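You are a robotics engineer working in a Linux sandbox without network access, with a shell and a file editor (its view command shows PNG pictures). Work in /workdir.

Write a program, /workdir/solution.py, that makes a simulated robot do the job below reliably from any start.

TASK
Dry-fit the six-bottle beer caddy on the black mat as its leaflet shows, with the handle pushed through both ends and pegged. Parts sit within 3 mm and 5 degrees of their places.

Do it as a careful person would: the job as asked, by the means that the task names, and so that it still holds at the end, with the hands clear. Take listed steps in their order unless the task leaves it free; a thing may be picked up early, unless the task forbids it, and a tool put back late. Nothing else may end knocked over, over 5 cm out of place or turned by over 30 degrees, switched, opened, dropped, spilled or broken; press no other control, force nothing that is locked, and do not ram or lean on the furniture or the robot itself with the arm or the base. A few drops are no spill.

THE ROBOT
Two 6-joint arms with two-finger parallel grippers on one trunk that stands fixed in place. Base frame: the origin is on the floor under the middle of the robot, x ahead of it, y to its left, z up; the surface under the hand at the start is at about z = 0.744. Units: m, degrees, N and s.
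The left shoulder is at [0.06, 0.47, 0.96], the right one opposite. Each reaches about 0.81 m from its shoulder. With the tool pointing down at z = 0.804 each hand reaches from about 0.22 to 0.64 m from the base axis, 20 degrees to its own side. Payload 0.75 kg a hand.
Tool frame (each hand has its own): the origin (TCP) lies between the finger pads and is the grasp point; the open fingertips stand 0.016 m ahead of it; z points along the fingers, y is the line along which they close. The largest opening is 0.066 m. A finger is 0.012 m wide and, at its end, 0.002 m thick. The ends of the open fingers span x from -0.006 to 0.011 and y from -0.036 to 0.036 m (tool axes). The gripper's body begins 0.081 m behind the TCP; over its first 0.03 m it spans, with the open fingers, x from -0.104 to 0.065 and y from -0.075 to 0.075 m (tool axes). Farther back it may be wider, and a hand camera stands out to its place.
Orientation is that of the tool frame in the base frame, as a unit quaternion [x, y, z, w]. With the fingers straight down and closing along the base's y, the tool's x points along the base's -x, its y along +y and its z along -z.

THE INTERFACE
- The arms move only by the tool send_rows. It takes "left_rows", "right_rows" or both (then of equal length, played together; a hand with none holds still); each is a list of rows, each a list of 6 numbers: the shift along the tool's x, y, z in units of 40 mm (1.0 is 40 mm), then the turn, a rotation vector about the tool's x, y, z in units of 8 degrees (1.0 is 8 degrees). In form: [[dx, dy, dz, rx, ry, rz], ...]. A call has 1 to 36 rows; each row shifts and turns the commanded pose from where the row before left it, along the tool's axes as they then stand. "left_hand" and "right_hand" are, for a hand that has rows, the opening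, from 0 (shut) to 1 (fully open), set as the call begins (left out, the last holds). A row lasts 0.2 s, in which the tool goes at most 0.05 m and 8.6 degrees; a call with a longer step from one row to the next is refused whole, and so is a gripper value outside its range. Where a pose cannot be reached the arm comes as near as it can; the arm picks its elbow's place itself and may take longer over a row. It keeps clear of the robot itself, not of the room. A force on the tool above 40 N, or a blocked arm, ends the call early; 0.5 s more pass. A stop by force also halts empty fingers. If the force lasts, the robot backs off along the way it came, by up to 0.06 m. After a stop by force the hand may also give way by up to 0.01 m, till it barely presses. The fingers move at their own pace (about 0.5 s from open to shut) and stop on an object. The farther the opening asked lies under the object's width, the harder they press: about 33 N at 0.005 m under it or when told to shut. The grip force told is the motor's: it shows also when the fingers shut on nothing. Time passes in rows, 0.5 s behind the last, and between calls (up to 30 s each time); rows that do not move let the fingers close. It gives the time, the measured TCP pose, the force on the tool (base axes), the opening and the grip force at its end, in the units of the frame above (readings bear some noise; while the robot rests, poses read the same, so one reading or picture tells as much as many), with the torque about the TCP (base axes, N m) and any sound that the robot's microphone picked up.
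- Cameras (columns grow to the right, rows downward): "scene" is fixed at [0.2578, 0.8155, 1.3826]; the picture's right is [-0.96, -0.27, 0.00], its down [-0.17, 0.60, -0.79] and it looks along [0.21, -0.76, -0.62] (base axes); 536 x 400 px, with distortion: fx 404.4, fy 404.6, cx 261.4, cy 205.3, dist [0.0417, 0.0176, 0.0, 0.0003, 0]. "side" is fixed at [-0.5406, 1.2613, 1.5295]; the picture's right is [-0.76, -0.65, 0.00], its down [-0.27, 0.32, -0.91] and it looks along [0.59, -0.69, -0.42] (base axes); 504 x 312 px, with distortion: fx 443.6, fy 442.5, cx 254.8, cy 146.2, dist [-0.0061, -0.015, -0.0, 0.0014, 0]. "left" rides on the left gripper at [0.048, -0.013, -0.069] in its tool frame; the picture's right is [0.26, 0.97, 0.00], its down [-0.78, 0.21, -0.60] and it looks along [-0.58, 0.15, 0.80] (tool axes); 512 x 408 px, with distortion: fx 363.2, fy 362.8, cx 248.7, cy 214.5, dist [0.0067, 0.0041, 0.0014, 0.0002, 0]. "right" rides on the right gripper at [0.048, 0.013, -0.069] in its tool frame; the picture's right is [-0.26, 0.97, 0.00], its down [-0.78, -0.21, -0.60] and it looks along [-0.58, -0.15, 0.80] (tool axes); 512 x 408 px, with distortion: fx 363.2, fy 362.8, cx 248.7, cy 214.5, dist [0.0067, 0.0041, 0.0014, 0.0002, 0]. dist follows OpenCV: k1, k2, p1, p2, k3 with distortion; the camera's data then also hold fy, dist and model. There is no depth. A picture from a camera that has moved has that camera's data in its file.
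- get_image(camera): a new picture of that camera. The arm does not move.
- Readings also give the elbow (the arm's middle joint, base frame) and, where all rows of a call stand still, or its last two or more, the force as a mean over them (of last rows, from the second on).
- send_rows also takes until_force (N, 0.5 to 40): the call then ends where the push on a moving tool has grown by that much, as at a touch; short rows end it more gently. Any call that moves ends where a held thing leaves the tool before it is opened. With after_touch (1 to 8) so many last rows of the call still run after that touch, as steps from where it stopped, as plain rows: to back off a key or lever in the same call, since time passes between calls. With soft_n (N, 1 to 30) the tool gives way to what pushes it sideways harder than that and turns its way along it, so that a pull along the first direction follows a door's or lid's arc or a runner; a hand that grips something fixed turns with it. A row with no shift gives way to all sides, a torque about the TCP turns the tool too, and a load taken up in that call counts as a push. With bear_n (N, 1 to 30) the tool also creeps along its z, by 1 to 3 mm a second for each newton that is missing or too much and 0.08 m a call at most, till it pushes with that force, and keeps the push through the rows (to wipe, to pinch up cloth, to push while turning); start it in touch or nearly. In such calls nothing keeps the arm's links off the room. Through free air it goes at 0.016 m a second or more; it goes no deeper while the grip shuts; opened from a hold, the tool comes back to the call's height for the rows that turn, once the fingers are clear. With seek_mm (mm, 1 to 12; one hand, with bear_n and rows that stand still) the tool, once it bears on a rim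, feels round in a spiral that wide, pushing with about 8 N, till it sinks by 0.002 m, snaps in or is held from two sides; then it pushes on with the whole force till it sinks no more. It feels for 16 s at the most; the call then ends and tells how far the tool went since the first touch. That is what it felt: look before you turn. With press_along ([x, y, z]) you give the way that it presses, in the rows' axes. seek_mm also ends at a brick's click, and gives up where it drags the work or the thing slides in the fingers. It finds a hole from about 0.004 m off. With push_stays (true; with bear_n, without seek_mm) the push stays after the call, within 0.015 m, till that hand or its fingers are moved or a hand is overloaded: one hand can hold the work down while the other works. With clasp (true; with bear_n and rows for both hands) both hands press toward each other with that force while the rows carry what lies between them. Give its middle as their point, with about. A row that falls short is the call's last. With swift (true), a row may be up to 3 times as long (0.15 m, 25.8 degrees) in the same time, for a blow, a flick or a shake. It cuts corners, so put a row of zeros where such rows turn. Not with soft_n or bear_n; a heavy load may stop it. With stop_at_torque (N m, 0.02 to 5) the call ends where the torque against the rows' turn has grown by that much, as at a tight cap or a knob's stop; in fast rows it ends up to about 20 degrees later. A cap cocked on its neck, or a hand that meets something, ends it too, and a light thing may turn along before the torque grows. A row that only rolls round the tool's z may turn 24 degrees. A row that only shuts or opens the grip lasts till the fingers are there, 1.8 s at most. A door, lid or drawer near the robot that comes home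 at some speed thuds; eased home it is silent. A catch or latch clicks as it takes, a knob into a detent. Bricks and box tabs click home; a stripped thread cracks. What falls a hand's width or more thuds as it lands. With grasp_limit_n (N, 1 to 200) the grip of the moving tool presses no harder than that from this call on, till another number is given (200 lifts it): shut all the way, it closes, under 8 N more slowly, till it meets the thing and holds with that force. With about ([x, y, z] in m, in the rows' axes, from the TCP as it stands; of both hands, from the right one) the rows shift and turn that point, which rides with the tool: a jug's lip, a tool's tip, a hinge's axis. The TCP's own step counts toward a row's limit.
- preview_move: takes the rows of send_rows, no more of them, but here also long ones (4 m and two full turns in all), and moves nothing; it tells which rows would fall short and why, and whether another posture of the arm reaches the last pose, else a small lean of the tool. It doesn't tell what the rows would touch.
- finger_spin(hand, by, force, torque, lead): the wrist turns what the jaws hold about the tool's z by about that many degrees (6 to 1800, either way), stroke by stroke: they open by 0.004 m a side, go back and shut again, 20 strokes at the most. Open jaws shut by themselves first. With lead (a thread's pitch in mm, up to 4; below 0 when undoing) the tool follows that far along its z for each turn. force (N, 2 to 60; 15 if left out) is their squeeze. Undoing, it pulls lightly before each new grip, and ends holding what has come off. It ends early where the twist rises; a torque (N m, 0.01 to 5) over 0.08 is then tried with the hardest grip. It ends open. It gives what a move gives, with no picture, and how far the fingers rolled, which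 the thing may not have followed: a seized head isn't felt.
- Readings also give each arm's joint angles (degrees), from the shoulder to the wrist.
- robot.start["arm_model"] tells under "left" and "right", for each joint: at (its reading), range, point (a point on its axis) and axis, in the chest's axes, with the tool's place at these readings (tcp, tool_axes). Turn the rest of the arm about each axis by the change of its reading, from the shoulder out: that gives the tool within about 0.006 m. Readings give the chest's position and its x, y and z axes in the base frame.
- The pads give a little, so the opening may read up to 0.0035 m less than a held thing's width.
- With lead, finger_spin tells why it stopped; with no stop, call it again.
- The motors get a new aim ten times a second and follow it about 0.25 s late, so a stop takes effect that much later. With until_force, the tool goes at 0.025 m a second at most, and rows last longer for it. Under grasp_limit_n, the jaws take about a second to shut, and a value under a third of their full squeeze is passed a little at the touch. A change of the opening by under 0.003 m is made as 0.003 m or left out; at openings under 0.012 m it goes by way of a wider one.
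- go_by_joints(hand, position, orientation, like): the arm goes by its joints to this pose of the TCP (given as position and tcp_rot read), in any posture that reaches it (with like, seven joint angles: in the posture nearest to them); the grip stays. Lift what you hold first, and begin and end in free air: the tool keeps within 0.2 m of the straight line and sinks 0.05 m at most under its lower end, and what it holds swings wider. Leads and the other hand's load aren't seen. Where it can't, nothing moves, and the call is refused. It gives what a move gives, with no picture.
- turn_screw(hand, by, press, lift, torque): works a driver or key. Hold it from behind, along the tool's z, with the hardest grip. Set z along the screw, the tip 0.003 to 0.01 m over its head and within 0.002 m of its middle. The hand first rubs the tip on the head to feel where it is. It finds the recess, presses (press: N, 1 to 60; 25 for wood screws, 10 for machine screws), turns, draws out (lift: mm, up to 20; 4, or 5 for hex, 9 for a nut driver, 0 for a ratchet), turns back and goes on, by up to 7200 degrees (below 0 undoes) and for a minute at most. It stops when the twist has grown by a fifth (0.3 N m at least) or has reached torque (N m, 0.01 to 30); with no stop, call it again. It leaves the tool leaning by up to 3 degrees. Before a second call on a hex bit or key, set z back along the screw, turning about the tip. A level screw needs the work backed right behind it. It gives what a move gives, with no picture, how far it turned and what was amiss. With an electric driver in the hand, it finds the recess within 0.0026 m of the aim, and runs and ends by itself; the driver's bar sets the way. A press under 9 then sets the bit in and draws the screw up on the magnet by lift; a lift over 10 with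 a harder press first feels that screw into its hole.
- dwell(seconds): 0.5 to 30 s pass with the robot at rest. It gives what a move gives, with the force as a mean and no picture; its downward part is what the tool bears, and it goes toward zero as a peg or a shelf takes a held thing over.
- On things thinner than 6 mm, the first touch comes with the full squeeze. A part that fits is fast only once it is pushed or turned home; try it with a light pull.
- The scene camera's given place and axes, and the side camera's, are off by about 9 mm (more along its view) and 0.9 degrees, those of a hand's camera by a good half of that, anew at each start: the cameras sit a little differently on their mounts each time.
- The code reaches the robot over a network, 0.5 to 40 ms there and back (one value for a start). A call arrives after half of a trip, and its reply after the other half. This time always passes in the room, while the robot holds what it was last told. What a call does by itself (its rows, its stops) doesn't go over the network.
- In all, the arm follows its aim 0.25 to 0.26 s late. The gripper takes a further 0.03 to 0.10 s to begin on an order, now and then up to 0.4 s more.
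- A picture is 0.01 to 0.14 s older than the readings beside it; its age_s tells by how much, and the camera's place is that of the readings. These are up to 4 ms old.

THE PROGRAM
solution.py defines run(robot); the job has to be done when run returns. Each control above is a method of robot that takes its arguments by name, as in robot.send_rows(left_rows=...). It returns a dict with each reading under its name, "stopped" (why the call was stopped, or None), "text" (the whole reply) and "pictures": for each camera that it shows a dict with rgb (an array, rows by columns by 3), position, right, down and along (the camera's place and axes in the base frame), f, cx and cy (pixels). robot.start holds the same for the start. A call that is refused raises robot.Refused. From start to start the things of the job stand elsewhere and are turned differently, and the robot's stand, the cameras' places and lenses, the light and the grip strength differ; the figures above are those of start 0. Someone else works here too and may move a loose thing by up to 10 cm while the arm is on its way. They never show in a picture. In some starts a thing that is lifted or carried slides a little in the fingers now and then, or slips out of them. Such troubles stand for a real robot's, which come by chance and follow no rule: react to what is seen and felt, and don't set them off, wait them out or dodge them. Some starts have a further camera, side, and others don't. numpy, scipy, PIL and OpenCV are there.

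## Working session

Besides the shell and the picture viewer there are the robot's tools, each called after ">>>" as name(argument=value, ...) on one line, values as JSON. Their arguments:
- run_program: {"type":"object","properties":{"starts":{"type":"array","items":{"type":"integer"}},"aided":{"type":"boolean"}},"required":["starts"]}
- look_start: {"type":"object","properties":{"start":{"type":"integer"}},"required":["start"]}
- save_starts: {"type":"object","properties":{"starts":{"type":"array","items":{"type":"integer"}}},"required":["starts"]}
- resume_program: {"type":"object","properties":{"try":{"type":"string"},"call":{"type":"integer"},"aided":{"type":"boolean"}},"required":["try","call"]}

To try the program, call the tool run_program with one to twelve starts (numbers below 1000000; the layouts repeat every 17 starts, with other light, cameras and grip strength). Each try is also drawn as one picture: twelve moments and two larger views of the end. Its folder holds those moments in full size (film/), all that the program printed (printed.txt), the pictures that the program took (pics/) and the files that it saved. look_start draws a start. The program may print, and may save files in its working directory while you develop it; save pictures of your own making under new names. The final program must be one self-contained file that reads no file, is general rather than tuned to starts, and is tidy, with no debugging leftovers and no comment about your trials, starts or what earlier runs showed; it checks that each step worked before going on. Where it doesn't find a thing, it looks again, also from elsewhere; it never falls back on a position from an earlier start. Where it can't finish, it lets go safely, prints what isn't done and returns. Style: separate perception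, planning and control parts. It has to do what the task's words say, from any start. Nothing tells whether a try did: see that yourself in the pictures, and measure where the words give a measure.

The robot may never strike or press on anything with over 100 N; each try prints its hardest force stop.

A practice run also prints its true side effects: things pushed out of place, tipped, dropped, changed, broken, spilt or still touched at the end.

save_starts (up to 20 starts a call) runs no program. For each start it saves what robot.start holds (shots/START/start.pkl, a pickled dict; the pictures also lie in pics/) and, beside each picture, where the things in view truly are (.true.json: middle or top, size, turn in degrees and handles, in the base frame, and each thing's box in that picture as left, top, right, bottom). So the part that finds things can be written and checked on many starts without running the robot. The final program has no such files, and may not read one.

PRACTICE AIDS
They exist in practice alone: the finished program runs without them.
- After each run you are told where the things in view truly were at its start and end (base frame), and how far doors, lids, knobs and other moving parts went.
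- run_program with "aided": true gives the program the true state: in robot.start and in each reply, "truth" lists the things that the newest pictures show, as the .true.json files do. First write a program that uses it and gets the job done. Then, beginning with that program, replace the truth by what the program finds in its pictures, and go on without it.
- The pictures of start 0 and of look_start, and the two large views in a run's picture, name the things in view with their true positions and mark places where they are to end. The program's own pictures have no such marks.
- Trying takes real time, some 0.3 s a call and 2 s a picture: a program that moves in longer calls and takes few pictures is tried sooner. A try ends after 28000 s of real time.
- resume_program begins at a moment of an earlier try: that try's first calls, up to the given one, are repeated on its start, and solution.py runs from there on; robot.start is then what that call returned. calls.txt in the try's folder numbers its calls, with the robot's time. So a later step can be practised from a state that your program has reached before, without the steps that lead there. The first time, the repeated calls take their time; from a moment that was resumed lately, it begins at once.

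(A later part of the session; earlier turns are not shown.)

```bash
cd /workdir && cat src/a_math.py src/b_shape.py src/bb_robot.py src/bc_kit.py
```

```text
from contextlib import contextmanager, suppress
from functools import cached_property

import cv2
import numpy as np
from scipy.spatial import cKDTree
from scipy.spatial.transform import Rotation

MM = 0.001
DEG = np.pi / 180
HANDS = ("left", "right")
EX, EY, EZ = np.eye(3)


# ---------------------------------------------------------------- rigid motions

def rot(vector):
    return cv2.Rodrigues(np.asarray(vector, float))[0]


def rotvec(matrix):
    return Rotation.from_matrix(matrix[..., :3, :3]).as_rotvec()


def spin(axis, angles):
    """Turns about one of the three axes."""
    i, j = (axis + 1) % 3, (axis + 2) % 3
    out = np.zeros(np.shape(angles) + (3, 3))
    out[..., axis, axis] = 1
    out[..., i, i] = out[..., j, j] = np.cos(angles)
    out[..., j, i] = np.sin(angles)
    out[..., i, j] = -out[..., j, i]
    return out


def rx(angles):
    return spin(0, angles)


def ry(angles):
    return spin(1, angles)


def rz(angles):
    return spin(2, angles)


def frame(turn=np.eye(3), place=(0, 0, 0)):
    pose = np.zeros(np.broadcast_shapes(np.shape(turn)[:-2], np.shape(place)[:-1]) + (4, 4))
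    pose[..., :3, :3], pose[..., :3, 3], pose[..., 3, 3] = turn, place, 1
    return pose


def shift(x=0.0, y=0.0, z=0.0):
    return frame(place=(x, y, z))


def inv(pose):
    back = np.swapaxes(pose[..., :3, :3], -1, -2)
    return frame(back, -(back @ pose[..., :3, 3:])[..., 0])


def apply(pose, points):
    return np.asarray(points) @ pose[:3, :3].T + pose[:3, 3]


def local(pose, points):
    return (np.asarray(points) - pose[:3, 3]) @ pose[:3, :3]


def unit(v):
    v = np.asarray(v, float)
    return v / np.maximum(np.linalg.norm(v, axis=-1, keepdims=True), 1e-12)


def norm(v):
    return np.linalg.norm(v, axis=-1)


def skew(v):
    return np.array([[0, -v[2], v[1]], [v[2], 0, -v[0]], [-v[1], v[0], 0]])


def twist(step):
    """The pose of a small step (shift, rotation vector)."""
    return frame(rot(step[3:]), step[:3])


def gap(a, b):
    """The step (shift, rotation vector), in a's axes, that leads from pose a to pose b."""
    d = inv(a) @ b
    return np.r_[d[:3, 3], rotvec(d)]


def blend(a, b, share):
    return a @ twist(gap(a, b) * share)


def about(point, turn):
    """The motion that turns space about a point."""
    return frame(turn, point - turn @ point)


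def adjoint(pose):
    """Carries a small step from the axes of a pose into those of its parent."""
    out = np.zeros((6, 6))
    out[:3, :3] = out[3:, 3:] = pose[:3, :3]
    out[:3, 3:] = skew(pose[:3, 3]) @ pose[:3, :3]
    return out


def moved(poses, offset):
    """Poses shifted by an offset in their parent's axes."""
    return frame(place=offset) @ poses


def grid(*values):
    """Every combination of the values, as one flat array for each."""
    return [column.ravel() for column in np.meshgrid(*values, indexing="ij")]


def heading(pose):
    return np.arctan2(pose[1, 0], pose[0, 0])


# ---------------------------------------------------------------- solids

class Prism:
    """A flat outline with holes (mm), drawn out along the third of the named axes."""

    def __init__(self, axes, outline, low, high, holes=()):
        self.axes = np.eye(3)[["xyz".index(a) for a in axes]]
        self.low, self.high = low * MM, high * MM
        self.loops = []
        for k, loop in enumerate([outline, *holes]):
            loop = np.array(loop, float) * MM
            ahead = np.roll(loop, -1, 0)
            area = np.sum(loop[:, 0] * ahead[:, 1] - loop[:, 1] * ahead[:, 0])
            self.loops.append(loop if (area > 0) == (k == 0) else loop[::-1])
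        self.a = np.vstack(self.loops)
        self.d = np.vstack([np.roll(loop, -1, 0) - loop for loop in self.loops])

    def covers(self, uv):
        rel = uv[:, None] - self.a
        spans = (rel[..., 1] >= 0) != (rel[..., 1] >= self.d[:, 1])
        side = self.d[:, 0] * rel[..., 1] - self.d[:, 1] * rel[..., 0]
        return np.sum(spans & ((side > 0) == (self.d[:, 1] > 0)), 1) % 2 == 1

    def distance(self, points):
        p = points @ self.axes.T
        rel = p[:, None, :2] - self.a
        along = np.clip(np.sum(rel * self.d, 2) / np.sum(self.d ** 2, 1), 0, 1)
        flat = np.sqrt(np.sum((rel - along[..., None] * self.d) ** 2, 2).min(1))
        flat[self.covers(p[:, :2])] *= -1
        high = np.maximum(self.low - p[:, 2], p[:, 2] - self.high)
        outside = np.hypot(np.maximum(flat, 0), np.maximum(high, 0))
        return outside + np.minimum(np.maximum(flat, high), 0)

    def entry(self, eye, points):
        """How far (0 to 1) each ray from the eye to a point gets before it enters; inf if never."""
        o, ray = self.axes @ eye, (points - eye) @ self.axes.T
        rise = np.where(np.abs(ray[:, 2]) < 1e-12, 1e-12, ray[:, 2])
        t0, t1 = (self.low - o[2]) / rise, (self.high - o[2]) / rise
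        t0, t1 = np.maximum(np.minimum(t0, t1), 0), np.minimum(np.maximum(t0, t1), 1)
        rel = self.a - o[:2]
        den = ray[:, :1] * self.d[:, 1] - ray[:, 1:2] * self.d[:, 0]
        den = np.where(np.abs(den) < 1e-15, 1e-15, den)
        t = (rel[:, 0] * self.d[:, 1] - rel[:, 1] * self.d[:, 0]) / den
        s = (rel[:, 0] * ray[:, 1:2] - rel[:, 1] * ray[:, :1]) / den
        wall = np.where((s >= 0) & (s <= 1) & (t >= t0[:, None]) & (t <= t1[:, None]), t, np.inf).min(1)
        lid = (t0 < t1) & self.covers(o[:2] + t0[:, None] * ray[:, :2])
        return np.where(lid, t0, wall)

    def edges(self):
        """Rows of start, end and the two faces' normals."""
        rows = []
        for loop in self.loops:
            step = np.roll(loop, -1, 0) - loop
            out = np.c_[unit(np.c_[step[:, 1], -step[:, 0]]), np.zeros(len(loop))]
            for k, (p, d) in enumerate(zip(loop, step)):
                rows.append([[*p, self.low], [*(p + d), self.low], out[k], -EZ])
                rows.append([[*p, self.high], [*(p + d), self.high], out[k], EZ])
                rows.append([[*p, self.low], [*p, self.high], out[k], out[k - 1]])
        return np.array(rows) @ self.axes


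class Taper:
    """The convex solid between two flat outlines (mm) that have equally many corners."""

    def __init__(self, first, second):
        self.corners = np.array([*first, *second], float) * MM
        n = len(first)
        self.faces = [[k, (k + 1) % n, n + (k + 1) % n, n + k] for k in range(n)]
        self.faces += [list(range(n)), list(range(n, 2 * n))]
        middles = np.array([self.corners[face].mean(0) for face in self.faces])
        normals = np.array([np.linalg.svd(self.corners[face] - middle)[2][2]
                            for face, middle in zip(self.faces, middles)])
        self.normals = normals * np.sign(np.sum(normals * (middles - self.corners.mean(0)), 1))[:, None]
        self.offsets = np.sum(self.normals * middles, 1)

    def distance(self, points):
        return np.max(points @ self.normals.T - self.offsets, 1)

    def entry(self, eye, points):
        rate = (points - eye) @ self.normals.T
        t = (self.offsets - self.normals @ eye) / np.where(np.abs(rate) < 1e-12, 1e-12, rate)
        enters = np.max(np.where(rate < 0, t, 0), 1)
        return np.where(enters < np.min(np.where(rate < 0, 1, t), 1), enters, np.inf)

    def edges(self):
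        n, c, out = len(self.corners) // 2, self.corners, self.normals
        return np.array([row for k in range(n) for row in (
            [c[k], c[(k + 1) % n], out[k], out[n]], [c[n + k], c[n + (k + 1) % n], out[k], out[n + 1]],
            [c[k], c[n + k], out[k], out[k - 1]])])


class Boxes:
    """A set of boxes; their poses may have leading axes, for many placings at once."""

    def __init__(self, poses, halves):
        self.poses, self.halves = poses, halves

    @staticmethod
    def spanning(*bounds):
        """Upright boxes, each from its bounds (x0, x1, y0, y1, z0, z1) in mm."""
        bounds = np.array(bounds, float).reshape(-1, 3, 2) * MM
        return Boxes(np.array([shift(*middle) for middle in bounds.mean(2)]), np.ptp(bounds, axis=2) / 2)

    @staticmethod
    def around(prism):
        corners = prism.edges()[:, :2] / MM
        return Boxes.spanning(np.c_[corners.min((0, 1)), corners.max((0, 1))].ravel())

    @staticmethod
    def join(sets):
        lead = np.broadcast_shapes(*[s.poses.shape[:-3] for s in sets])
        return Boxes(np.concatenate([np.broadcast_to(s.poses, lead + s.poses.shape[-3:]) for s in sets], -3),
                     np.vstack([s.halves for s in sets]))

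    def at(self, poses):
        return Boxes(np.asarray(poses)[..., None, :, :] @ self.poses, self.halves)

    def grown(self, margin):
        return Boxes(self.poses, self.halves + margin)

    def bounds(self, margin=0.0):
        extent = np.einsum("...ij,...j->...i", np.abs(self.poses[..., :3, :3]), self.halves) + margin
        return self.poses[..., :3, 3] - extent, self.poses[..., :3, 3] + extent

    def clearance(self, other, enough):
        """For each placing, the least gap to the other boxes (negative in overlap), up to enough."""
        lead = np.broadcast_shapes(self.poses.shape[:-3], other.poses.shape[:-3])
        a, b = (np.broadcast_to(s.poses, lead + s.poses.shape[-3:]).reshape(-1, *s.poses.shape[-3:])
                for s in (self, other))
        a0, a1, b0, b1 = (np.broadcast_to(side, lead + side.shape[-2:]).reshape(-1, *side.shape[-2:])
                          for side in (*self.bounds(enough), *other.bounds()))
        out = np.full(len(a), float(enough))
        for first in range(0, len(a), 400):
            rows = slice(first, first + 400)
            n, j = np.nonzero(np.all((a0[rows].min(1)[:, None] < b1[rows]) & (a1[rows].max(1)[:, None] > b0[rows]), 2))
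            n += first
            pair, i = np.nonzero(np.all((a0[n] < b1[n, j][:, None]) & (a1[n] > b0[n, j][:, None]), 2))
            n, j = n[pair], j[pair]
            np.minimum.at(out, n, self.separation(a[n, i], self.halves[i], b[n, j], other.halves[j], enough))
        return out.reshape(lead)

    @staticmethod
    def separation(a, half_a, b, half_b, enough):
        """The widest gap along the fifteen axes that can part two boxes."""
        turn = a[:, :3, :3].transpose(0, 2, 1) @ b[:, :3, :3]
        step = np.einsum("nji,nj->ni", a[:, :3, :3], b[:, :3, 3] - a[:, :3, 3])
        size = np.abs(turn)
        out = np.maximum((np.abs(step) - half_a - np.einsum("nij,nj->ni", size, half_b)).max(1, initial=-1),
                         (np.abs(np.einsum("ni,nij->nj", step, turn)) - half_b
                          - np.einsum("ni,nij->nj", half_a, size)).max(1, initial=-1))
        near = out < enough
        turn, step, size, half_a, half_b = (v[near] for v in (turn, step, size, half_a, half_b))
        i, j = [1, 2, 0], [2, 0, 1]
        apart = (np.abs(step[:, j, None] * turn[:, i] - step[:, i, None] * turn[:, j])
                 - half_a[:, i, None] * size[:, j] - half_a[:, j, None] * size[:, i]
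                 - half_b[:, None, i] * size[:, :, j] - half_b[:, None, j] * size[:, :, i])
        length = np.sqrt(np.maximum(1 - turn ** 2, 1e-9))
        out[near] = np.maximum(out[near], np.where(length > 0.05, apart / length, -1).max((1, 2), initial=-1))
        return out

    def entry(self, eye, points):
        """How far (0 to 1) each ray from the eye to a point gets before it enters a box; inf if never."""
        turns = self.poses[:, :3, :3]
        start = np.einsum("kji,kj->ki", turns, eye - self.poses[:, :3, 3])[:, None]
        ray = (points - eye) @ turns
        ray = np.where(np.abs(ray) < 1e-12, 1e-12, ray)
        t0, t1 = (-self.halves[:, None] - start) / ray, (self.halves[:, None] - start) / ray
        enters = np.minimum(t0, t1).max(2)
        return np.where((enters > 0) & (enters < np.minimum(np.maximum(t0, t1).min(2), 1)), enters, np.inf).min(0)


class Shape:
    """A solid made of prisms, with the edges that a camera may see of it."""

    def __init__(self, prisms, marks=(), rounded=False, boxes=None):
        self.prisms = prisms
        self.boxes = boxes or Boxes.join([Boxes.around(p) for p in prisms])
        edges = np.vstack([p.edges() for p in prisms])
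        self.low, self.high = edges[:, :2].min((0, 1)), edges[:, :2].max((0, 1))
        self.middle, self.radius = (self.low + self.high) / 2, norm(self.high - self.low) / 2
        if len(prisms) > 1:
            edges = edges[self.creased(edges)]
        self.edges = np.vstack([edges, *marks])
        bend = np.sum(self.edges[:, 2] * self.edges[:, 3], 1)
        self.soft = (bend > (0.6 if rounded else 0.85)) & (np.arange(len(bend)) < len(edges))

    def creased(self, edges):
        """Tells true edges from the seams between prisms."""
        across = np.cross(unit(edges[:, 1] - edges[:, 0]), edges[:, 2])
        angle = (np.arange(72) + 0.5)[:, None, None] * 5 * DEG
        ring = edges[:, :2].mean(1) + 2e-5 * (np.cos(angle) * edges[:, 2] + np.sin(angle) * across)
        filled = np.sum(self.distance(ring.reshape(-1, 3)).reshape(72, -1) < 0, 0)
        return (filled != 36) & (filled != 72)

    def distance(self, points):
        return np.min([p.distance(points) for p in self.prisms], 0)

    def entry(self, eye, points):
        ray = points - eye
        ray = np.where(np.abs(ray) < 1e-12, 1e-12, ray)
        t0, t1 = (self.low - eye) / ray, (self.high - eye) / ray
        near = np.maximum(np.minimum(t0, t1).max(1), 0) <= np.minimum(np.maximum(t0, t1).min(1), 1)
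        out = np.full(len(points), np.inf)
        if near.any():
            out[near] = np.min([p.entry(eye, points[near]) for p in self.prisms], 0)
        return out


def mirrored(half):
    """An outline from its right half."""
    return [*half, *[(-u, v) for u, v in half[::-1] if u != 0]]


def oblong(u0, u1, v0, v1):
    return [(u0, v0), (u1, v0), (u1, v1), (u0, v1)]


def block(x0, x1, y0, y1, z0, z1):
    return Prism("xyz", oblong(x0, x1, y0, y1), z0, z1)


def circle(u, v, radius, corners=16):
    angle = np.arange(corners) * 2 * np.pi / corners
    return np.c_[u + radius * np.cos(angle), v + radius * np.sin(angle)]


def ring_mark(x, y, z, radius):
    """The rim of a bore in a level face, as edges."""
    rim = np.c_[circle(x, y, radius / 0.985, 12), np.full(12, z)] * MM
    up = np.tile(EZ * np.sign(z), (12, 1))
    return np.stack([rim, np.roll(rim, -1, 0), up, up], 1)


# ---------------------------------------------------------------- the robot

FULL_OPEN, EMPTY = 66 * MM, 1.2 * MM
PAD = np.array([3.5, 0, 11]) * MM  # the middle of the patch with which the fingers hold, in the tool's axes
FINGER_ROOTS = {side: Boxes.spanning((-30, 28, *sorted([side * 4, side * 27]), -72, -36)) for side in (1, -1)}


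def finger_shape(side):
    """One finger, with the inner edge of its tip at y = 0."""
    def flanks(z):
        return -1.3 - 0.38 * (16 - z), 8.55 + 0.185 * (16 - z)

    def faces(x, z):
        return side * 0.1085 * (16 - z), side * (1.15 + 0.438 * (16 - z) + 0.18 * (x - 3.2))

    def section(x0, x1, z):
        return [(x, faces(x, z)[k], z) for x, k in ((x0, 0), (x1, 0), (x1, 1), (x0, 1))]

    apex, root = -1.6, -36
    (a0, b0), (a1, b1), (a2, b2) = flanks(16), flanks(apex), flanks(root)
    levels = [16, 11, 5, -3, -17, root]
    slices = [(*flanks(z0), *sorted([faces(0, z1)[0], faces(flanks(z0)[1], z0)[1]]), z0, z1)
              for z1, z0 in zip(levels, levels[1:])]
    shape = Shape([Taper(section(a0, b0, 16), section(a1, b1, apex)),
                   Taper(section(a1, 2, apex), section(a2, a2 + 2 - a1, root)),
                   Taper(section(2, b1, apex), section(b2 + 2 - b1, b2, root))],
                  boxes=Boxes.join([Boxes.spanning(*slices), FINGER_ROOTS[side]]))
    z = shape.edges[:, :2, 2]
    outer = (np.ptp(z, axis=1) > MM) | (z[:, 0] > 0.01)
    shape.edges, shape.soft = shape.edges[outer], shape.soft[outer]
    return shape


FINGERS = {side: finger_shape(side) for side in (1, -1)}


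class Linkage:
    """The geometry of one arm. Joint angles are six numbers, or rows of them."""

    UPPER, FOREARM, HAND = np.array([0.0595, 0, 0.3]), 0.3, 0.1997
    LIMITS = np.array([[-110, 110], [-95, 68], [20, 165], [-168, 168], [14, 121], [-168, 168]]) * DEG
    LINKS = [Boxes.spanning((-30, 30, -50, 50, -30, 310), (0, 85, -55, 55, 270, 330)),
             Boxes.spanning((-30, 30, -50, 50, -25, 90), (-30, 30, -32, 32, 90, 200), (-30, 30, -42, 42, 200, 320)),
             Boxes.spanning((-30, 55, -36, 36, -20, 45))]

    def __init__(self, name):
        side = 1 if name == "left" else -1
        self.shoulder = np.array([0.06, 0.47 * side, 0.96])
        self.signs = np.array([-side, 1, 1, -side, 1, -side], float)
        self.palm = Boxes.spanning((-30, 30, -75, 75, -102, -72), (-27, 27, -36, 36, -160, -102),
                                   (25, 66, *sorted([-side * 1, -side * 25]), -95, -67),
                                   (-105, -57, -23, 23, -137, -81), (-60, -25, -20, 20, -150, -100))

    def frames(self, q):
        """The poses of the upper arm, the forearm, the wrist and the tool."""
        q = np.moveaxis(q * self.signs, -1, 0)
        upper = rz(q[0]) @ ry(q[1])
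        elbow = self.shoulder + upper @ self.UPPER
        fore = upper @ ry(q[2])
        middle = elbow + fore[..., 2] * self.FOREARM
        wrist = fore @ rz(q[3]) @ ry(q[4])
        return (frame(upper, self.shoulder), frame(fore, elbow), frame(wrist, middle),
                frame(wrist @ rz(q[5]), middle + wrist[..., 2] * self.HAND))

    def tool(self, q):
        return self.frames(q)[3]

    def screws(self, q):
        """What a turn of each joint does to the tool: columns of shift and turn about the base's origin."""
        upper, fore, wrist, _ = self.frames(q)
        axes = np.array([EZ, upper[:3, 1], fore[:3, 1], fore[:3, 2], wrist[:3, 1], wrist[:3, 2]]) * self.signs[:, None]
        points = np.array([link[:3, 3] for link in (upper, upper, fore, wrist, wrist, wrist)])
        return np.vstack([np.cross(points, axes).T, axes.T])

    def loads(self, q):
        """The torques that the arm's weight puts on its joints."""
        upper, fore, wrist, tool = self.frames(q)
        masses = [(2, 0.79, apply(upper, [0.02, 0, 0.2])), (3, 0.73, apply(fore, [0, 0, 0.185])),
                  (5, 0.12, apply(wrist, [0, 0, 0.045])), (6, 0.84, apply(tool, [-0.012, 0, -0.105]))]
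        screws = self.screws(q)
        return sum(-9.81 * mass * (np.arange(6) < borne) * (np.r_[EZ, np.cross(point, EZ)] @ screws)
                   for borne, mass, point in masses)

    def joints(self, tools):
        """The joint angles for tool poses, with the elbow up; out of reach, those of the stretched arm."""
        wrist = tools[..., :3, 3] - tools[..., :3, 2] * self.HAND - self.shoulder
        upper, kink = norm(self.UPPER), np.arctan2(self.UPPER[0], self.UPPER[2])
        bend = np.arccos(np.clip((norm(wrist) ** 2 - upper ** 2 - self.FOREARM ** 2) / (2 * upper * self.FOREARM), -1, 1))
        swing = np.arctan2(wrist[..., 1], wrist[..., 0])
        lean = (np.arctan2(norm(wrist[..., :2]), wrist[..., 2])
                - np.arctan2(self.FOREARM * np.sin(bend), upper + self.FOREARM * np.cos(bend)))
        rest = np.swapaxes(rz(swing) @ ry(lean + bend), -1, -2) @ tools[..., :3, :3]
        return np.stack([swing, lean - kink, bend + kink, np.arctan2(rest[..., 1, 2], rest[..., 0, 2]),
                         np.arccos(np.clip(rest[..., 2, 2], -1, 1)),
                         np.arctan2(rest[..., 2, 1], -rest[..., 2, 0])], -1) * self.signs

    def leeway(self, q):
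        """How far the joints are from the nearest of their limits; negative beyond."""
        return np.minimum(q - self.LIMITS[:, 0], self.LIMITS[:, 1] - q).min(-1)

    def hand(self, opening):
        """The gripper's boxes, in the tool's axes."""
        return Boxes.join([self.palm.grown(2 * MM), *[FINGERS[side].boxes.at(shift(y=side * opening / 2)) for side in FINGERS]])

    def links(self, q):
        return Boxes.join([boxes.at(pose) for boxes, pose in zip(self.LINKS, self.frames(q))])


TRUNK = Boxes.spanning((-300, 188, -620, 620, 700, 836), (-260, -140, -60, 60, 836, 1700), (-200, 40, -110, 110, 1450, 1700),
                       (-30, 150, 380, 560, 836, 915), (-30, 150, -560, -380, 836, 915))


# ---------------------------------------------------------------- the kit and its bench

QUARTER = rz(90 * DEG)
TURNS_Z = [np.eye(4), frame(rz(np.pi))]
TURNS_XZ = TURNS_Z + [frame(rx(np.pi)), frame(ry(np.pi))]
MORTISE, CROSSING, SLOT, POST, BORE = 112, 35.85, 76.1, 84.5, 127.2  # mm from the floor's middle


class Kind:
    """One sort of part: its solid, the turns that leave it unchanged, and its places in the floor's axes."""

    def __init__(self, name, shape, twins, places, red=False):
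        self.name, self.shape, self.twins, self.places, self.red = name, shape, np.array(twins), places, red
        volumes = np.prod(2 * shape.boxes.halves, 1)
        self.weight, self.centre = 9.81 * 560 * volumes.sum(), volumes @ shape.boxes.poses[:, :3, 3] / volumes.sum()


def placed(turn, x, y, z):
    return frame(turn, np.array([x, y, z]) * MM)


def floor_kind():
    inner, outer = MORTISE - 6.4, MORTISE + 6.4
    mortises = [oblong(s * inner, s * outer, -40.5, 40.5) for s in (1, -1)]
    with_groove = mirrored([(inner, -3.4), (inner, -40.5), (outer, -40.5), (outer, 40.5), (inner, 40.5), (inner, 3.4)])
    outline = oblong(-132, 132, -95, 95)
    shape = Shape([Prism("xyz", outline, -18, -6, mortises), Prism("xyz", outline, -6, 0, [with_groove])],
                  boxes=Boxes.spanning((-inner, inner, -40.5, 40.5, -18, 0), (-132, 132, 40.5, 95, -18, 0), (-132, 132, -95, -40.5, -18, 0),
                                       (outer, 132, -40.5, 40.5, -18, 0), (-132, -outer, -40.5, 40.5, -18, 0)))
    return Kind("floor", shape, TURNS_Z, [])


def panel_kind():
    half = [(38, -16), (40, -14), (40, 0), (95, 0), (95, 90), (89.4, 90), (89.4, 103), (87.4, 105), (81.6, 105),
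            (79.6, 103), (79.6, 12), (72.6, 12), (72.6, 88.5), (71.1, 90), (63.7, 90), (63.7, 106), (27.8, 206.8),
            (27.3, 222.5), (21.2, 235), (8, 240)]
    side = Boxes.join([Boxes.spanning((79.6, 89.4, -6, 6, 90, 105)),
                       Boxes.spanning((-30, 0, -6, 6, 0, 107)).at(placed(ry(-np.arctan2(35.9, 100.8)), 63.7, 0, 106))])
    boxes = Boxes.join([Boxes.spanning((-40, 40, -6, 6, -16, 0), (-95, 95, -6, 6, 0, 90), (-63.7, 63.7, -6, 6, 90, 106),
                                       (-27.8, 27.8, -6, 6, 106, 240)), *[side.at(turn) for turn in TURNS_Z]])
    shape = Shape([Prism("xzy", mirrored(half), -6, 6, [oblong(-9.7, 9.7, 207.1, 226.6)])], boxes=boxes)
    return Kind("end panel", shape, TURNS_Z, [placed(QUARTER, s * MORTISE, 0, 0) for s in (1, -1)])


def long_divider_kind():
    outer, inner = CROSSING + 3.45, CROSSING - 3.45
    half = [(102, 0), (105, 3), (105, 76), (outer + 2, 76), (outer, 74), (outer, 41), (inner, 41), (inner, 74),
            (inner - 2, 76)]
    return Kind("long divider", Shape([Prism("xzy", mirrored(half), -3, 3)]), TURNS_Z, [placed(np.eye(3), 0, 0, -6)])


def short_divider_kind():
    half = [(3.5, 35.5), (3.5, 2), (5.5, 0), (67.5, 0), (67.5, 70)]
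    return Kind("short divider", Shape([Prism("xzy", mirrored(half), -3, 3)]), TURNS_Z,
                [placed(QUARTER, s * CROSSING, 0, 0) for s in (1, -1)])


def slat_kind(name, heights, red):
    shape = Shape([Prism("xyz", mirrored([(105.2, -6), (105.2, -2.9), (124, -2.9), (124, 2.9), (105.2, 2.9), (105.2, 6)]), -13, 13)],
                  boxes=Boxes.spanning((-105.2, 105.2, -6, 6, -13, 13), (-124, 124, -2.9, 2.9, -13, 13)))
    return Kind(name, shape, TURNS_XZ, [placed(np.eye(3), 0, s * SLOT, z) for z in heights for s in (1, -1)], red)


def rail_kind():
    holes = [oblong(s * MORTISE - 6.7, s * MORTISE + 6.7, -5.6, 5.6) for s in (1, -1)]
    return Kind("top rail", Shape([Prism("xyz", oblong(-130, 130, -16, 16), -5.5, 5.5, holes)]), TURNS_XZ,
                [placed(np.eye(3), 0, s * POST, 95.5) for s in (1, -1)])


def handle_kind():
    section = mirrored([(8.3, -9), (9, -8.3), (9, 8.3), (8.3, 9)])
    rims = [ring_mark(s * BORE, 0, z, 4.5) for s in (1, -1) for z in (9, -9)]
    return Kind("handle", Shape([Prism("yzx", section, -147.3, 147.3)], rims, rounded=True), TURNS_XZ,
                [placed(np.eye(3), 0, 0, 216.1)])


def peg_kind():
    shape = Shape([Prism("xyz", circle(0, 0, 7.5), 0, 25), Prism("xyz", circle(0, 0, 4), -26, 0)])
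    return Kind("peg", shape, [frame(rz(k * 15 * DEG)) for k in range(24)],
                [placed(np.eye(3), s * BORE, 0, 225.1) for s in (1, -1)], red=True)


FLOOR, PANEL, LONG, SHORT = floor_kind(), panel_kind(), long_divider_kind(), short_divider_kind()
PALE, RED = slat_kind("pale slat", (25, 77), False), slat_kind("red slat", (51,), True)
RAIL, HANDLE, PEG = rail_kind(), handle_kind(), peg_kind()

# The bench's axes: the origin on the table under the mat's middle, x away from the robot, y to the left.
TABLE_HEIGHT = 0.74
MAT = Shape([block(-108.5, 108.5, -154.5, 154.5, 0, 2)])
ON_MAT = placed(QUARTER.T, 0, 0, 20)
NOTCHES = 187.2 + 42.1 * np.arange(6)


def racks():
    """The plates and racks that are screwed to the bench."""
    walls = np.r_[171, np.c_[NOTCHES - 6.6, NOTCHES + 6.6].ravel(), 413]
    comb = [(171, 4), *[(y, z) for a, b in walls.reshape(-1, 2) for y, z in ((a, 10), (a, 19.5), (b, 19.5), (b, 10))][1:-1],
            (413, 4)]
    spans = [(-223.5, -203.4), (-63.2, -43.2)]
    teeth = Boxes.spanning(*[(*span, a, b, 4, 19.5) for span in spans for a, b in walls.reshape(-1, 2)])
    slats = [block(-268, 62, 165, 422, 0, 4), block(26.3, 63, 190.3, 297.7, 4, 25)]
    rails = [block(-273, -119, -140, 140, 0, 4), *[block(-271, -122, s * 75, s * 85, 4, 12) for s in (1, -1)]]
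    boards = [block(-266.5, 68, -416, -165, 0, 4),
              *[block(-101, 9, a, b, 4, 21.6) for a, b in ((-201.3, -183), (-261.3, -208.7), (-323, -268.7), (-386.8, -336.6), (-413, -400.2))],
              *[block(-217 + t * 3.7, -217 + t * 15.3, -290.5 + s * 59.5, -290.5 + s * 80, 4, 28) for s in (1, -1) for t in (1, -1)]]
    holes = [ring_mark(44.6, y, 25, 5) for y in (216, 272.2)]
    return [Shape(slats + [Prism("yzx", comb, *span) for span in spans], holes, boxes=Boxes.join([teeth, Shape(slats).boxes])),
            Shape(rails), Shape(boards)]


RACKS = racks()
# Each part in its rack, with its play there along and across (mm) and in turn (degrees).
RACKED = [(FLOOR, ON_MAT, (6, 6, 2.5)), *[(PANEL, placed(np.eye(3), -47, y, 22), (2, 0.7, 0.3)) for y in (-330.3, -393.8)],
          (LONG, placed(QUARTER, -217, -290.7, 8), (5, 0.5, 0.3)),
          *[(SHORT, placed(np.eye(3), -47, y, 6), (4, 0.7, 0.3)) for y in (-205.3, -265.3)],
          *[(RED if k < 2 else PALE, placed(np.eye(3), -133, y, 23), (7, 0.6, 0.3)) for k, y in enumerate(NOTCHES)],
          *[(RAIL, placed(QUARTER, x, 0, 17.5), (6, 5, 2.5)) for x in (-140, -202)],
          (HANDLE, placed(QUARTER, -260, -10, 21), (15, 6, 2.5))]
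# The table, the wall, the leaflet and the neighbours' things, none of which may be touched.
TABLE = Boxes.spanning((-310, 500, -1500, 1500, -60, 0))
TABLE_TOP = Shape([block(-307, 330, -1500, 1500, -40, 0)])
STRAYS = Boxes.spanning((-310, 330, -432, 600, 0, 65))  # where a part may lie while it is not known where
SURROUNDINGS = Boxes.join([
    Boxes.spanning((330, 500, -1500, 1500, 0, 1200), (-310, 330, -1100, -432, 0, 45), (-310, 330, 600, 1500, 0, 140),
                   (130, 330, -1100, -470, 0, 260)),
    Boxes.spanning((0, 120, -50, 400, 0, 295)).at(placed(ry(28 * DEG), 128, 0, 0))])
```

```bash
cd /workdir && cat src/c_view.py src/d_belief.py
```

```text
# ---------------------------------------------------------------- perception: one picture

class Picture:
    """A camera picture with its lens, and what can be measured in it."""

    def __init__(self, data):
        self.rgb = np.asarray(data["rgb"], np.float32)
        self.size = np.array(self.rgb.shape[1::-1])
        self.given = np.array([[data["f"], data.get("fy", data["f"])], [data["cx"], data["cy"]]], float)
        self.focal, self.centre = self.given
        self.dist = np.array(data.get("dist", np.zeros(5)), float)
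        axes = np.c_[data["right"], data["down"], data["along"]]
        self.told = frame(Rotation.from_matrix(axes).as_matrix(), data["position"])
        self.smooth = cv2.GaussianBlur(self.rgb, (0, 0), 0.6)

    def set_lens(self, errors):
        self.focal, self.centre = self.given[0] * (1 + errors[0]), self.given[1] + errors[1:]

    def project(self, points):
        """Pixels of points given in the camera's axes."""
        xy = np.clip(points[..., :2] / np.maximum(points[..., 2:], 1e-3), -2, 2)
        x, y = xy[..., 0], xy[..., 1]
        k1, k2, p1, p2, k3 = self.dist
        r2 = x * x + y * y
        radial = 1 + np.minimum(r2, 1.2) * (k1 + np.minimum(r2, 1.2) * (k2 + np.minimum(r2, 1.2) * k3))
        u = x * radial + 2 * p1 * x * y + p2 * (r2 + 2 * x * x)
        v = y * radial + p1 * (r2 + 2 * y * y) + 2 * p2 * x * y
        return np.stack([u, v], -1) * self.focal + self.centre

    def rays(self, pixels):
        """Directions, in the camera's axes, in which pixels look."""
        ray = np.concatenate([(pixels - self.centre) / self.focal, np.ones_like(pixels[..., :1])], -1)
        for _ in range(4):
            ray[..., :2] += (pixels - self.project(ray)) / self.focal
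        return ray

    def inside(self, pixels, margin=3):
        return np.all((pixels >= margin) & (pixels <= self.size - 1 - margin), -1)

    def flow(self, points):
        """How pixels move with points (camera's axes): n x 2 x 3."""
        out = np.zeros((len(points), 2, 3))
        out[:, 0, 0] = out[:, 1, 1] = 1
        out[:, :, 2] = -points[:, :2] / points[:, 2:]
        return out * self.focal[:, None] / points[:, 2, None, None]

    def sample(self, pixels, image=None):
        image = self.smooth if image is None else image
        flat = pixels.reshape(-1, 2).astype(np.float32)
        flat = np.vstack([flat, np.zeros((-len(flat) % 256 + 256, 2), np.float32)]).reshape(-1, 256, 2)
        out = cv2.remap(image, flat, None, cv2.INTER_LINEAR, borderMode=cv2.BORDER_REPLICATE)
        out = out.reshape(flat.shape[0] * 256, -1)
        return out[:pixels.size // 2].reshape(*pixels.shape[:-1], out.shape[1])

    def steps(self, pixels, normals, lengths, reach):
        """Colour steps across short stretches of edge: offsets (n x k) and how telling each is."""
        across = np.arange(-reach - 2, reach + 2.01, 0.5)
        along = np.linspace(-0.4, 0.4, 7)[:, None] * lengths[:, None, None]
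        tangents = normals[:, ::-1] * [1, -1]
        grid = (pixels[:, None, None] + along[..., None] * tangents[:, None, None]
                + across[:, None] * normals[:, None, None])
        colour = self.sample(grid).mean(1)
        rise = norm(colour[:, 2:] - colour[:, :-2])
        strength = rise / (12 + 0.25 * norm(colour[:, 1:-1]))
        a, b, c = rise[:, :-2], rise[:, 1:-1], rise[:, 2:]
        peak = np.where((b > a) & (b >= c), strength[:, 1:-1], 0)
        offset = across[2:-2] + 0.25 * (a - c) / np.minimum(a - 2 * b + c, -1e-6)
        best = np.argsort(-peak, 1)[:, :max(3, int(reach * 0.7))]
        peak = np.take_along_axis(peak, best, 1)
        return np.take_along_axis(offset, best, 1), peak ** 2 / (peak ** 2 + 0.1 ** 2)

    @cached_property
    def edges(self):
        image = cv2.GaussianBlur(self.rgb, (0, 0), 0.9)
        gx, gy = (cv2.Sobel(image, -1, *d, scale=0.125) for d in ((1, 0), (0, 1)))
        xx, yy, xy = (cv2.GaussianBlur(np.sum(g, 2), (0, 0), 0.8) for g in (gx * gx, gy * gy, gx * gy))
        angle = 0.5 * np.arctan2(2 * xy, xx - yy)
        rise = np.sqrt(np.hypot(xx - yy, 2 * xy))
        pixels = np.dstack(np.meshgrid(*[np.arange(n, dtype=np.float32) for n in self.size]))
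        step = np.dstack([np.cos(angle), np.sin(angle)])
        ridge = np.all([rise >= cv2.remap(rise, pixels + s * step, None, cv2.INTER_LINEAR) for s in (1, -1)], 0)
        strength = rise / (12 + 0.25 * norm(image))
        return Edges(ridge * strength ** 2 / (strength ** 2 + 0.09 ** 2), angle)

    @cached_property
    def redness(self):
        """From -1 to 1: whether a pixel has the red of the painted parts."""
        red, green, blue = np.moveaxis(np.log(self.smooth + 4), 2, 0)
        return np.clip((red - 1.5 * green + 0.5 * blue - 0.43) / 0.12, -1, 1)


class Edges:
    """The thin edges of a picture: their strength, and the direction of their normal."""

    TURNS = 8

    def __init__(self, strength, angle):
        self.strength, self.angle, self.maps = strength, angle, {}

    def layers(self, normals):
        return np.round(np.arctan2(normals[..., 1], normals[..., 0]) * self.TURNS / np.pi).astype(np.int32) % self.TURNS

    def near(self, pixels, layers, blur):
        """How much more edge of a direction lies near each pixel than is usual there; nought outside the picture."""
        if blur not in self.maps:
            self.maps[blur] = np.array([self.layer(k * np.pi / self.TURNS, blur) for k in range(self.TURNS)])
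        maps = self.maps[blur]
        u = np.clip(pixels[..., 0] + 1.5, 0, maps.shape[2] - 1).astype(np.int32)
        v = np.clip(pixels[..., 1] + 1.5, 0, maps.shape[1] - 1).astype(np.int32)
        return maps.ravel()[(layers * maps.shape[1] + v) * maps.shape[2] + u]

    def layer(self, angle, blur):
        along = self.strength * np.exp((np.cos(2 * (self.angle - angle)) - 1) * 7)
        near = cv2.GaussianBlur(along.astype(np.float32), (0, 0), blur) * blur * 2.3
        near = near / (0.7 + 0.3 * near)
        return np.pad(near - 0.7 * cv2.blur(near, (41, 41)), 1)


class Stretches:
    """The short stretches of edge that solids show to a camera."""

    def __init__(self, picture, camera, solids, wanted, screens, spacing=12, margin=3):
        """solids: (shape, pose) pairs; wanted: whose edges to take; screens: boxes that also hide things."""
        eye = camera[:3, 3]
        parts = [self.cut(picture, camera, index, *solids[index], spacing, margin) for index in wanted]
        self.owner, self.edge, self.point, self.pixel, self.normal, self.length, lift = (
            np.concatenate(column) for column in zip(*parts))
        probe = self.point + lift * 0.15 * MM
        back = unit(eye - probe)
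        clear = np.isinf(screens.entry(eye, probe + back * 2 * MM))
        for index, (shape, pose) in enumerate(solids):
            rows = np.flatnonzero(clear & (norm(np.cross(back, apply(pose, shape.middle) - eye)) < shape.radius))
            if len(rows):
                ends = probe[rows] + back[rows] * np.where(self.owner[rows] == index, 0.4 * MM, 2 * MM)[:, None]
                clear[rows] = np.isinf(shape.entry(local(pose, eye), local(pose, ends)))
        self.keep(clear)

    @staticmethod
    def cut(picture, camera, index, shape, pose, spacing, margin):
        to_camera = inv(camera) @ pose
        sight = unit(local(pose, camera[:3, 3]) - shape.edges[:, :2].mean(1))
        facing = np.einsum("ij,ikj->ik", sight, shape.edges[:, 2:]) > 0
        outline = facing[:, 0] != facing[:, 1]
        edge = np.flatnonzero(np.where(shape.soft, outline, facing.any(1)))
        a, b = (apply(to_camera, shape.edges[edge, k]) for k in (0, 1))
        front = np.maximum(a[:, 2], b[:, 2]) > 0.03
        edge, a, b = edge[front], a[front], b[front]
        cut = np.clip((0.02 - a[:, 2]) / np.where(a[:, 2] == b[:, 2], 1e-9, b[:, 2] - a[:, 2]), 0, 1)
        s0, s1 = np.where(a[:, 2] < 0.02, cut, 0), np.where(b[:, 2] < 0.02, cut, 1)
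        p0, p1 = a + s0[:, None] * (b - a), a + s1[:, None] * (b - a)
        span = norm(p1[:, :2] / p1[:, 2:] - p0[:, :2] / p0[:, 2:]) * picture.focal[0]
        count = np.where(span > 3.5, np.ceil(span / spacing), 0).astype(int)
        row = np.repeat(np.arange(len(edge)), count)
        even = (np.arange(len(row)) - np.repeat(np.cumsum(count) - count, count) + 0.5) / count[row]
        true = even * p0[row, 2] / (even * p0[row, 2] + (1 - even) * p1[row, 2])
        point = p0[row] + true[:, None] * (p1 - p0)[row]
        pixel = picture.project(point)
        tangent = unit(picture.project(point + 1e-4 * unit(b - a)[row]) - pixel)
        ok = picture.inside(pixel, margin)
        row, edge = row[ok], edge[row[ok]]
        lift = unit(shape.edges[edge, 2] + shape.edges[edge, 3]) @ pose[:3, :3].T
        return (np.full(len(row), index), edge, apply(camera, point[ok]), pixel[ok],
                tangent[ok, ::-1] * [1, -1], span[row] / count[row], lift)

    def __len__(self):
        return len(self.pixel)

    def add(self, **columns):
        vars(self).update(columns)

    def keep(self, mask):
        self.add(**{name: column[mask] for name, column in vars(self).items()})

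    def crowded(self, within=2.5):
        """Marks stretches that run so close beside another that the picture merges them."""
        pairs = cKDTree(self.pixel).query_pairs(7, output_type="ndarray")
        i, j = pairs.T
        apart = np.abs(np.sum((self.pixel[j] - self.pixel[i]) * self.normal[i], 1))
        close = ((np.abs(np.sum(self.normal[i] * self.normal[j], 1)) > 0.96) & (apart < within) & (apart > 0.6))
        out = np.zeros(len(self.pixel), bool)
        out[pairs[close].ravel()] = True
        return out


# ---------------------------------------------------------------- perception: what is believed, and how surely

def spread(place, turn):
    """Standard deviations of a small step from those of its shift (mm) and turn (degrees)."""
    return np.r_[np.broadcast_to(place, 3) * MM, np.broadcast_to(turn, 3) * DEG]


class Belief:
    """One Kalman filter over the errors of everything that is estimated."""

    def __init__(self):
        self.cov = np.zeros((0, 0))
        self.members = []

    def add(self, member, deviations):
        first = len(self.cov)
        self.cov = np.pad(self.cov, (0, len(deviations)))
        slot = slice(first, len(self.cov))
        self.cov[slot, slot] = np.diag(np.square(deviations))
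        self.members.append(member)
        return slot

    def correct(self, step):
        for member in self.members:
            member.correct(step[member.slot])

    def save(self):
        return self.cov.copy(), [member.value.copy() for member in self.members]

    def restore(self, saved):
        self.cov = saved[0].copy()
        for member, value in zip(self.members, saved[1]):
            member.value = value.copy()

    def gain(self, rows, weights):
        """The columns that the rows touch, and the matrix that turns their weighted sum into a correction."""
        used = np.flatnonzero(np.any(rows != 0, 0))
        info = (rows[:, used].T * weights) @ rows[:, used]
        return used, info, self.cov[:, used] @ np.linalg.inv(np.eye(len(used)) + info @ self.cov[np.ix_(used, used)])

    def narrowed(self, rows, weights):
        """The covariance after measurements with these rows and weights."""
        used, info, gain = self.gain(rows, weights)
        cov = self.cov - gain @ info @ self.cov[used]
        return (cov + cov.T) / 2

    def measure(self, rows, misses, deviations):
        weights = 1 / np.square(deviations)
        used, _, gain = self.gain(rows, weights)
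        self.correct(gain @ (rows[:, used].T @ (weights * misses)))
        self.cov = self.narrowed(rows, weights)


class Lens:
    """The errors of a camera's focal length (as a share) and of its centre (pixels)."""

    def __init__(self, belief):
        self.value = np.zeros(3)
        self.slot = belief.add(self, [0.008, 2.0, 2.0])

    def correct(self, step):
        self.value = self.value + step


class Frame:
    """Something rigid. Its value is its pose in its parent's axes."""

    def __init__(self, belief, parent, value, deviations):
        self.belief, self.parent, self.value = belief, parent, value
        self.slot = belief.add(self, deviations)

    def correct(self, step):
        self.value = self.value @ twist(step)

    @property
    def pose(self):
        return self.value if self.parent is None else self.parent.pose @ self.value

    def motion(self):
        """How each error moves this frame: rows of shift and turn about the base's origin."""
        out = np.zeros((6, len(self.belief.cov))) if self.parent is None else self.parent.motion()
        out[:, self.slot] = adjoint(self.pose)
        return out

    def against(self, other, at):
        """How each error moves this frame against another, in the axes of the pose 'at'."""
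        return adjoint(inv(at)) @ (self.motion() - other.motion())

    def doubt(self, other, at=None):
        """Standard deviations of this frame's place and turn against another."""
        rows = self.against(other, self.pose if at is None else at)
        return np.sqrt(np.abs(np.sum(rows @ self.belief.cov * rows, 1)))

    def attach(self, parent):
        """From now on this frame moves with another parent."""
        change = np.eye(len(self.belief.cov))
        change[self.slot] = self.against(parent, self.pose)
        self.belief.cov = change @ self.belief.cov @ change.T
        self.parent, self.value = parent, inv(parent.pose) @ self.pose

    def relabel(self, turn):
        """Gives the frame other axes."""
        change = np.eye(len(self.belief.cov))
        change[self.slot, self.slot] = adjoint(inv(turn))
        self.belief.cov, self.value = change @ self.belief.cov @ change.T, self.value @ turn

    def disturb(self, deviations, at=None):
        """Adds doubt, given in the axes of the pose 'at'."""
        carry = np.eye(6) if at is None else adjoint(inv(self.pose) @ at)
        self.belief.cov[self.slot, self.slot] += carry * np.square(deviations) @ carry.T

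    def reset(self, pose, deviations):
        """Forgets what was known: the frame is at about this pose."""
        self.value = inv(self.parent.pose) @ pose
        self.belief.cov[self.slot] = self.belief.cov[:, self.slot] = 0
        self.disturb(deviations)

    def constrain(self, other, at, misses, deviations):
        """Takes in that this frame has to move by the misses against another, where the deviation is finite."""
        known = np.isfinite(deviations)
        self.belief.measure(self.against(other, at)[known], np.asarray(misses)[known], deviations[known])


class Body(Frame):
    """A solid in the scene. A part also has a kind."""

    def __init__(self, belief, parent, value, deviations, shape, kind=None):
        super().__init__(belief, parent, value, deviations)
        self.shape, self.kind = shape, kind
        self.lost = self.sought = False
        self.trust = 0.0  # how much edge (pixels) has lately spoken for its pose, less what has spoken against it
        self.place = None  # where it belongs, in the floor's axes, once it is fitted

    @property
    def root(self):
        """The frame with which this one stands or moves."""
        if self.kind is FLOOR or isinstance(self.parent, Hand):
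            return self
        return self.parent

    @property
    def boxes(self):
        return self.shape.boxes.at(self.pose)

    def play(self):
        """How a part may have shifted unseen, and the pose in whose axes that is told."""
        if isinstance(self.parent, Hand):
            return spread((6, 1, 6), (2, 6, 2)), self.parent.pose @ frame(place=PAD)
        if self.place is not None and self.kind is not FLOOR:
            return spread((1.5, 1, 3), (2.5, 1, 0.7)), self.pose
        return spread((8, 8, 0.5), (0.3, 0.3, 4)), frame(place=self.pose[:3, 3])


class Hand(Frame):
    """A tool frame. Its value is a wobble on top of the joints' readings, offsets and give under load."""

    WOBBLE, PLAY = spread(0.7, 0.12), np.array([0.12, 0.15, 0.15, 0.25, 0.25, 0.25]) * DEG

    class Joints:
        def __init__(self, belief, linkage):
            self.belief, self.linkage, self.value = belief, linkage, np.zeros(18)
            self.slot = belief.add(self, np.r_[np.array([0.8, 1.0, 1.2, 2, 2, 2]) * DEG, Hand.PLAY,
                                               np.array([0, 0.1, 0.15, 0.5, 0.5, 0.5]) * DEG])
            self.read = np.zeros(6)

        def correct(self, step):
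            self.value = self.value + step

        def mix(self, read):
            return np.hstack([np.eye(6), np.eye(6), np.diag(self.linkage.loads(read))])

        def true(self, read):
            return read + self.mix(read) @ self.value

        def state(self):
            key = (self.read.tobytes(), self.value.tobytes())
            if getattr(self, "key", None) != key:
                q = self.true(self.read)
                self.key, self.known = key, (q, self.linkage.tool(q), self.linkage.screws(q) @ self.mix(self.read))
            return self.known

        @property
        def pose(self):
            return self.state()[1]

        def motion(self):
            out = np.zeros((6, len(self.belief.cov)))
            out[:, self.slot] = self.state()[2]
            return out

    def __init__(self, belief, name):
        self.name, self.linkage = name, Linkage(name)
        super().__init__(belief, Hand.Joints(belief, self.linkage), np.eye(4), self.WOBBLE)
        self.opening = FULL_OPEN

    @property
    def q(self):
        """The joint angles that the arm truly has."""
        return self.parent.state()[0]

    def reading_for(self, q):
        """What the joints read when the tool is truly where the angles q put it."""
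        q = self.linkage.joints(self.linkage.tool(q) @ inv(self.value))
        return q - (self.parent.true(q) - q)

    def follow(self, reply):
        """Takes in a reading; the tool's pose tells the joint angles more finely than they are given."""
        read = np.delete(reply[self.name + "_joint angles"], 2) * DEG
        tool = self.linkage.tool(read)
        told = frame(Rotation.from_quat(reply[self.name + "_tcp_rot"]).as_matrix(), reply[self.name + "_position"])
        rows = np.vstack([adjoint(inv(tool)) @ self.linkage.screws(read) / spread(0.06, 0.035)[:, None], np.eye(6) / (0.03 * DEG)])
        read = read + np.linalg.lstsq(rows, np.r_[gap(tool, told) / spread(0.06, 0.035), np.zeros(6)], rcond=None)[0]
        self.opening = max(reply[self.name + "_gripper_width"], 0)
        self.move(read)

    def move(self, read):
        """The farther the arm moves, the less its old wobble tells."""
        kept = np.exp(-max(norm(read - self.parent.read) - 0.15 * DEG, 0) / 0.6)
        self.parent.read = read
        play = np.arange(6, 12) + self.parent.slot.start
        index, cov = np.r_[play, self.slot], self.belief.cov
        cov[index] *= kept
        cov[:, index] *= kept
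        cov[index, index] += (1 - kept ** 2) * np.r_[self.PLAY, self.WOBBLE] ** 2
        self.parent.value[6:12] *= kept
        self.value = blend(np.eye(4), self.value, kept)

    def boxes(self):
        return Boxes.join([self.linkage.hand(self.opening).at(self.pose), self.linkage.links(self.q)])

    def fingers(self):
        return [(shape, self.pose @ shift(y=side * self.opening / 2)) for side, shape in FINGERS.items()]


class Camera(Frame):
    def __init__(self, belief, parent, value):
        super().__init__(belief, parent, value, spread((6, 6, 10), 0.7) if parent is None else spread((3, 3, 8), 0.55))
        self.lens = Lens(belief)


class World:
    """The robot, the bench and the parts, as far as they are known."""

    def __init__(self, start):
        self.belief = Belief()
        self.hands = {name: Hand(self.belief, name) for name in HANDS}
        self.follow(start)
        self.cameras, self.pictures = {}, {name: Picture(data) for name, data in start["pictures"].items()}
        for name, picture in self.pictures.items():
            hand = self.hands.get(name)
            self.cameras[name] = Camera(self.belief, hand, inv(hand.pose) @ picture.told if hand else picture.told)
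        self.bench, self.bodies, self.searching = None, [], False

    def follow(self, reply):
        for hand in self.hands.values():
            hand.follow(reply)

    def furnish(self, bench):
        """Expects the racks, and the parts in them, on a bench at about this pose."""
        self.bench = Frame(self.belief, None, bench, spread((10, 10, 3), (0.15, 0.15, 1)))
        self.mat = Body(self.belief, self.bench, np.eye(4), spread((5, 5, 0.2), (0.02, 0.02, 2)), MAT)
        self.bodies = [Body(self.belief, self.bench, np.eye(4), spread((1, 1, 0.3), 0.05), shape) for shape in RACKS]
        self.bodies.append(self.mat)
        for kind, pose, play in RACKED:
            part = Body(self.belief, self.bench, pose, spread(0.3, 0.2), kind.shape, kind)
            part.disturb(spread((*play[:2], 0), (0, 0, play[2])))
            self.bodies.append(part)
        for _ in PEG.places:
            self.bodies.append(Body(self.belief, self.bench, np.eye(4), spread(1, 1), PEG.shape, PEG))
            self.bodies[-1].lost = True
        self.floor = self.parts(FLOOR)[0]
        self.floor.place = np.eye(4)

    def parts(self, kind=None):
        return [body for body in self.bodies if body.kind and kind in (None, body.kind)]

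    def fitted(self, kind=None):
        return [part for part in self.parts(kind) if part.place is not None]

    def loose(self, kind=None):
        return [part for part in self.parts(kind) if part.place is None and part.parent is self.bench]

    def lose(self, part):
        part.attach(self.bench)
        part.lost, part.place, part.trust = True, np.eye(4) if part is self.floor else None, 0.0

    def present(self):
        return [body for body in self.bodies if not body.lost]

    def family(self, body):
        return [each for each in self.present() if body in (each, each.parent)]

    def held(self, hand):
        return next((body for body in self.bodies if body.parent is hand), None)

    def other(self, hand):
        return next(each for each in self.hands.values() if each is not hand)

    def idle(self):
        return [hand for hand in self.hands.values() if not self.held(hand)]

    def overlap(self, body):
        """How deep a body would stick in the other parts."""
        others = [part.boxes for part in self.present() if part.kind and body not in (part, part.parent) and part is not body.parent]
        return -float(body.boxes.clearance(Boxes.join(others), 0))

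    def slack(self, body):
        """How much room a body is given beyond its outline."""
        return 4 * MM if body.kind is PEG and body.parent is self.bench else 0.0
```

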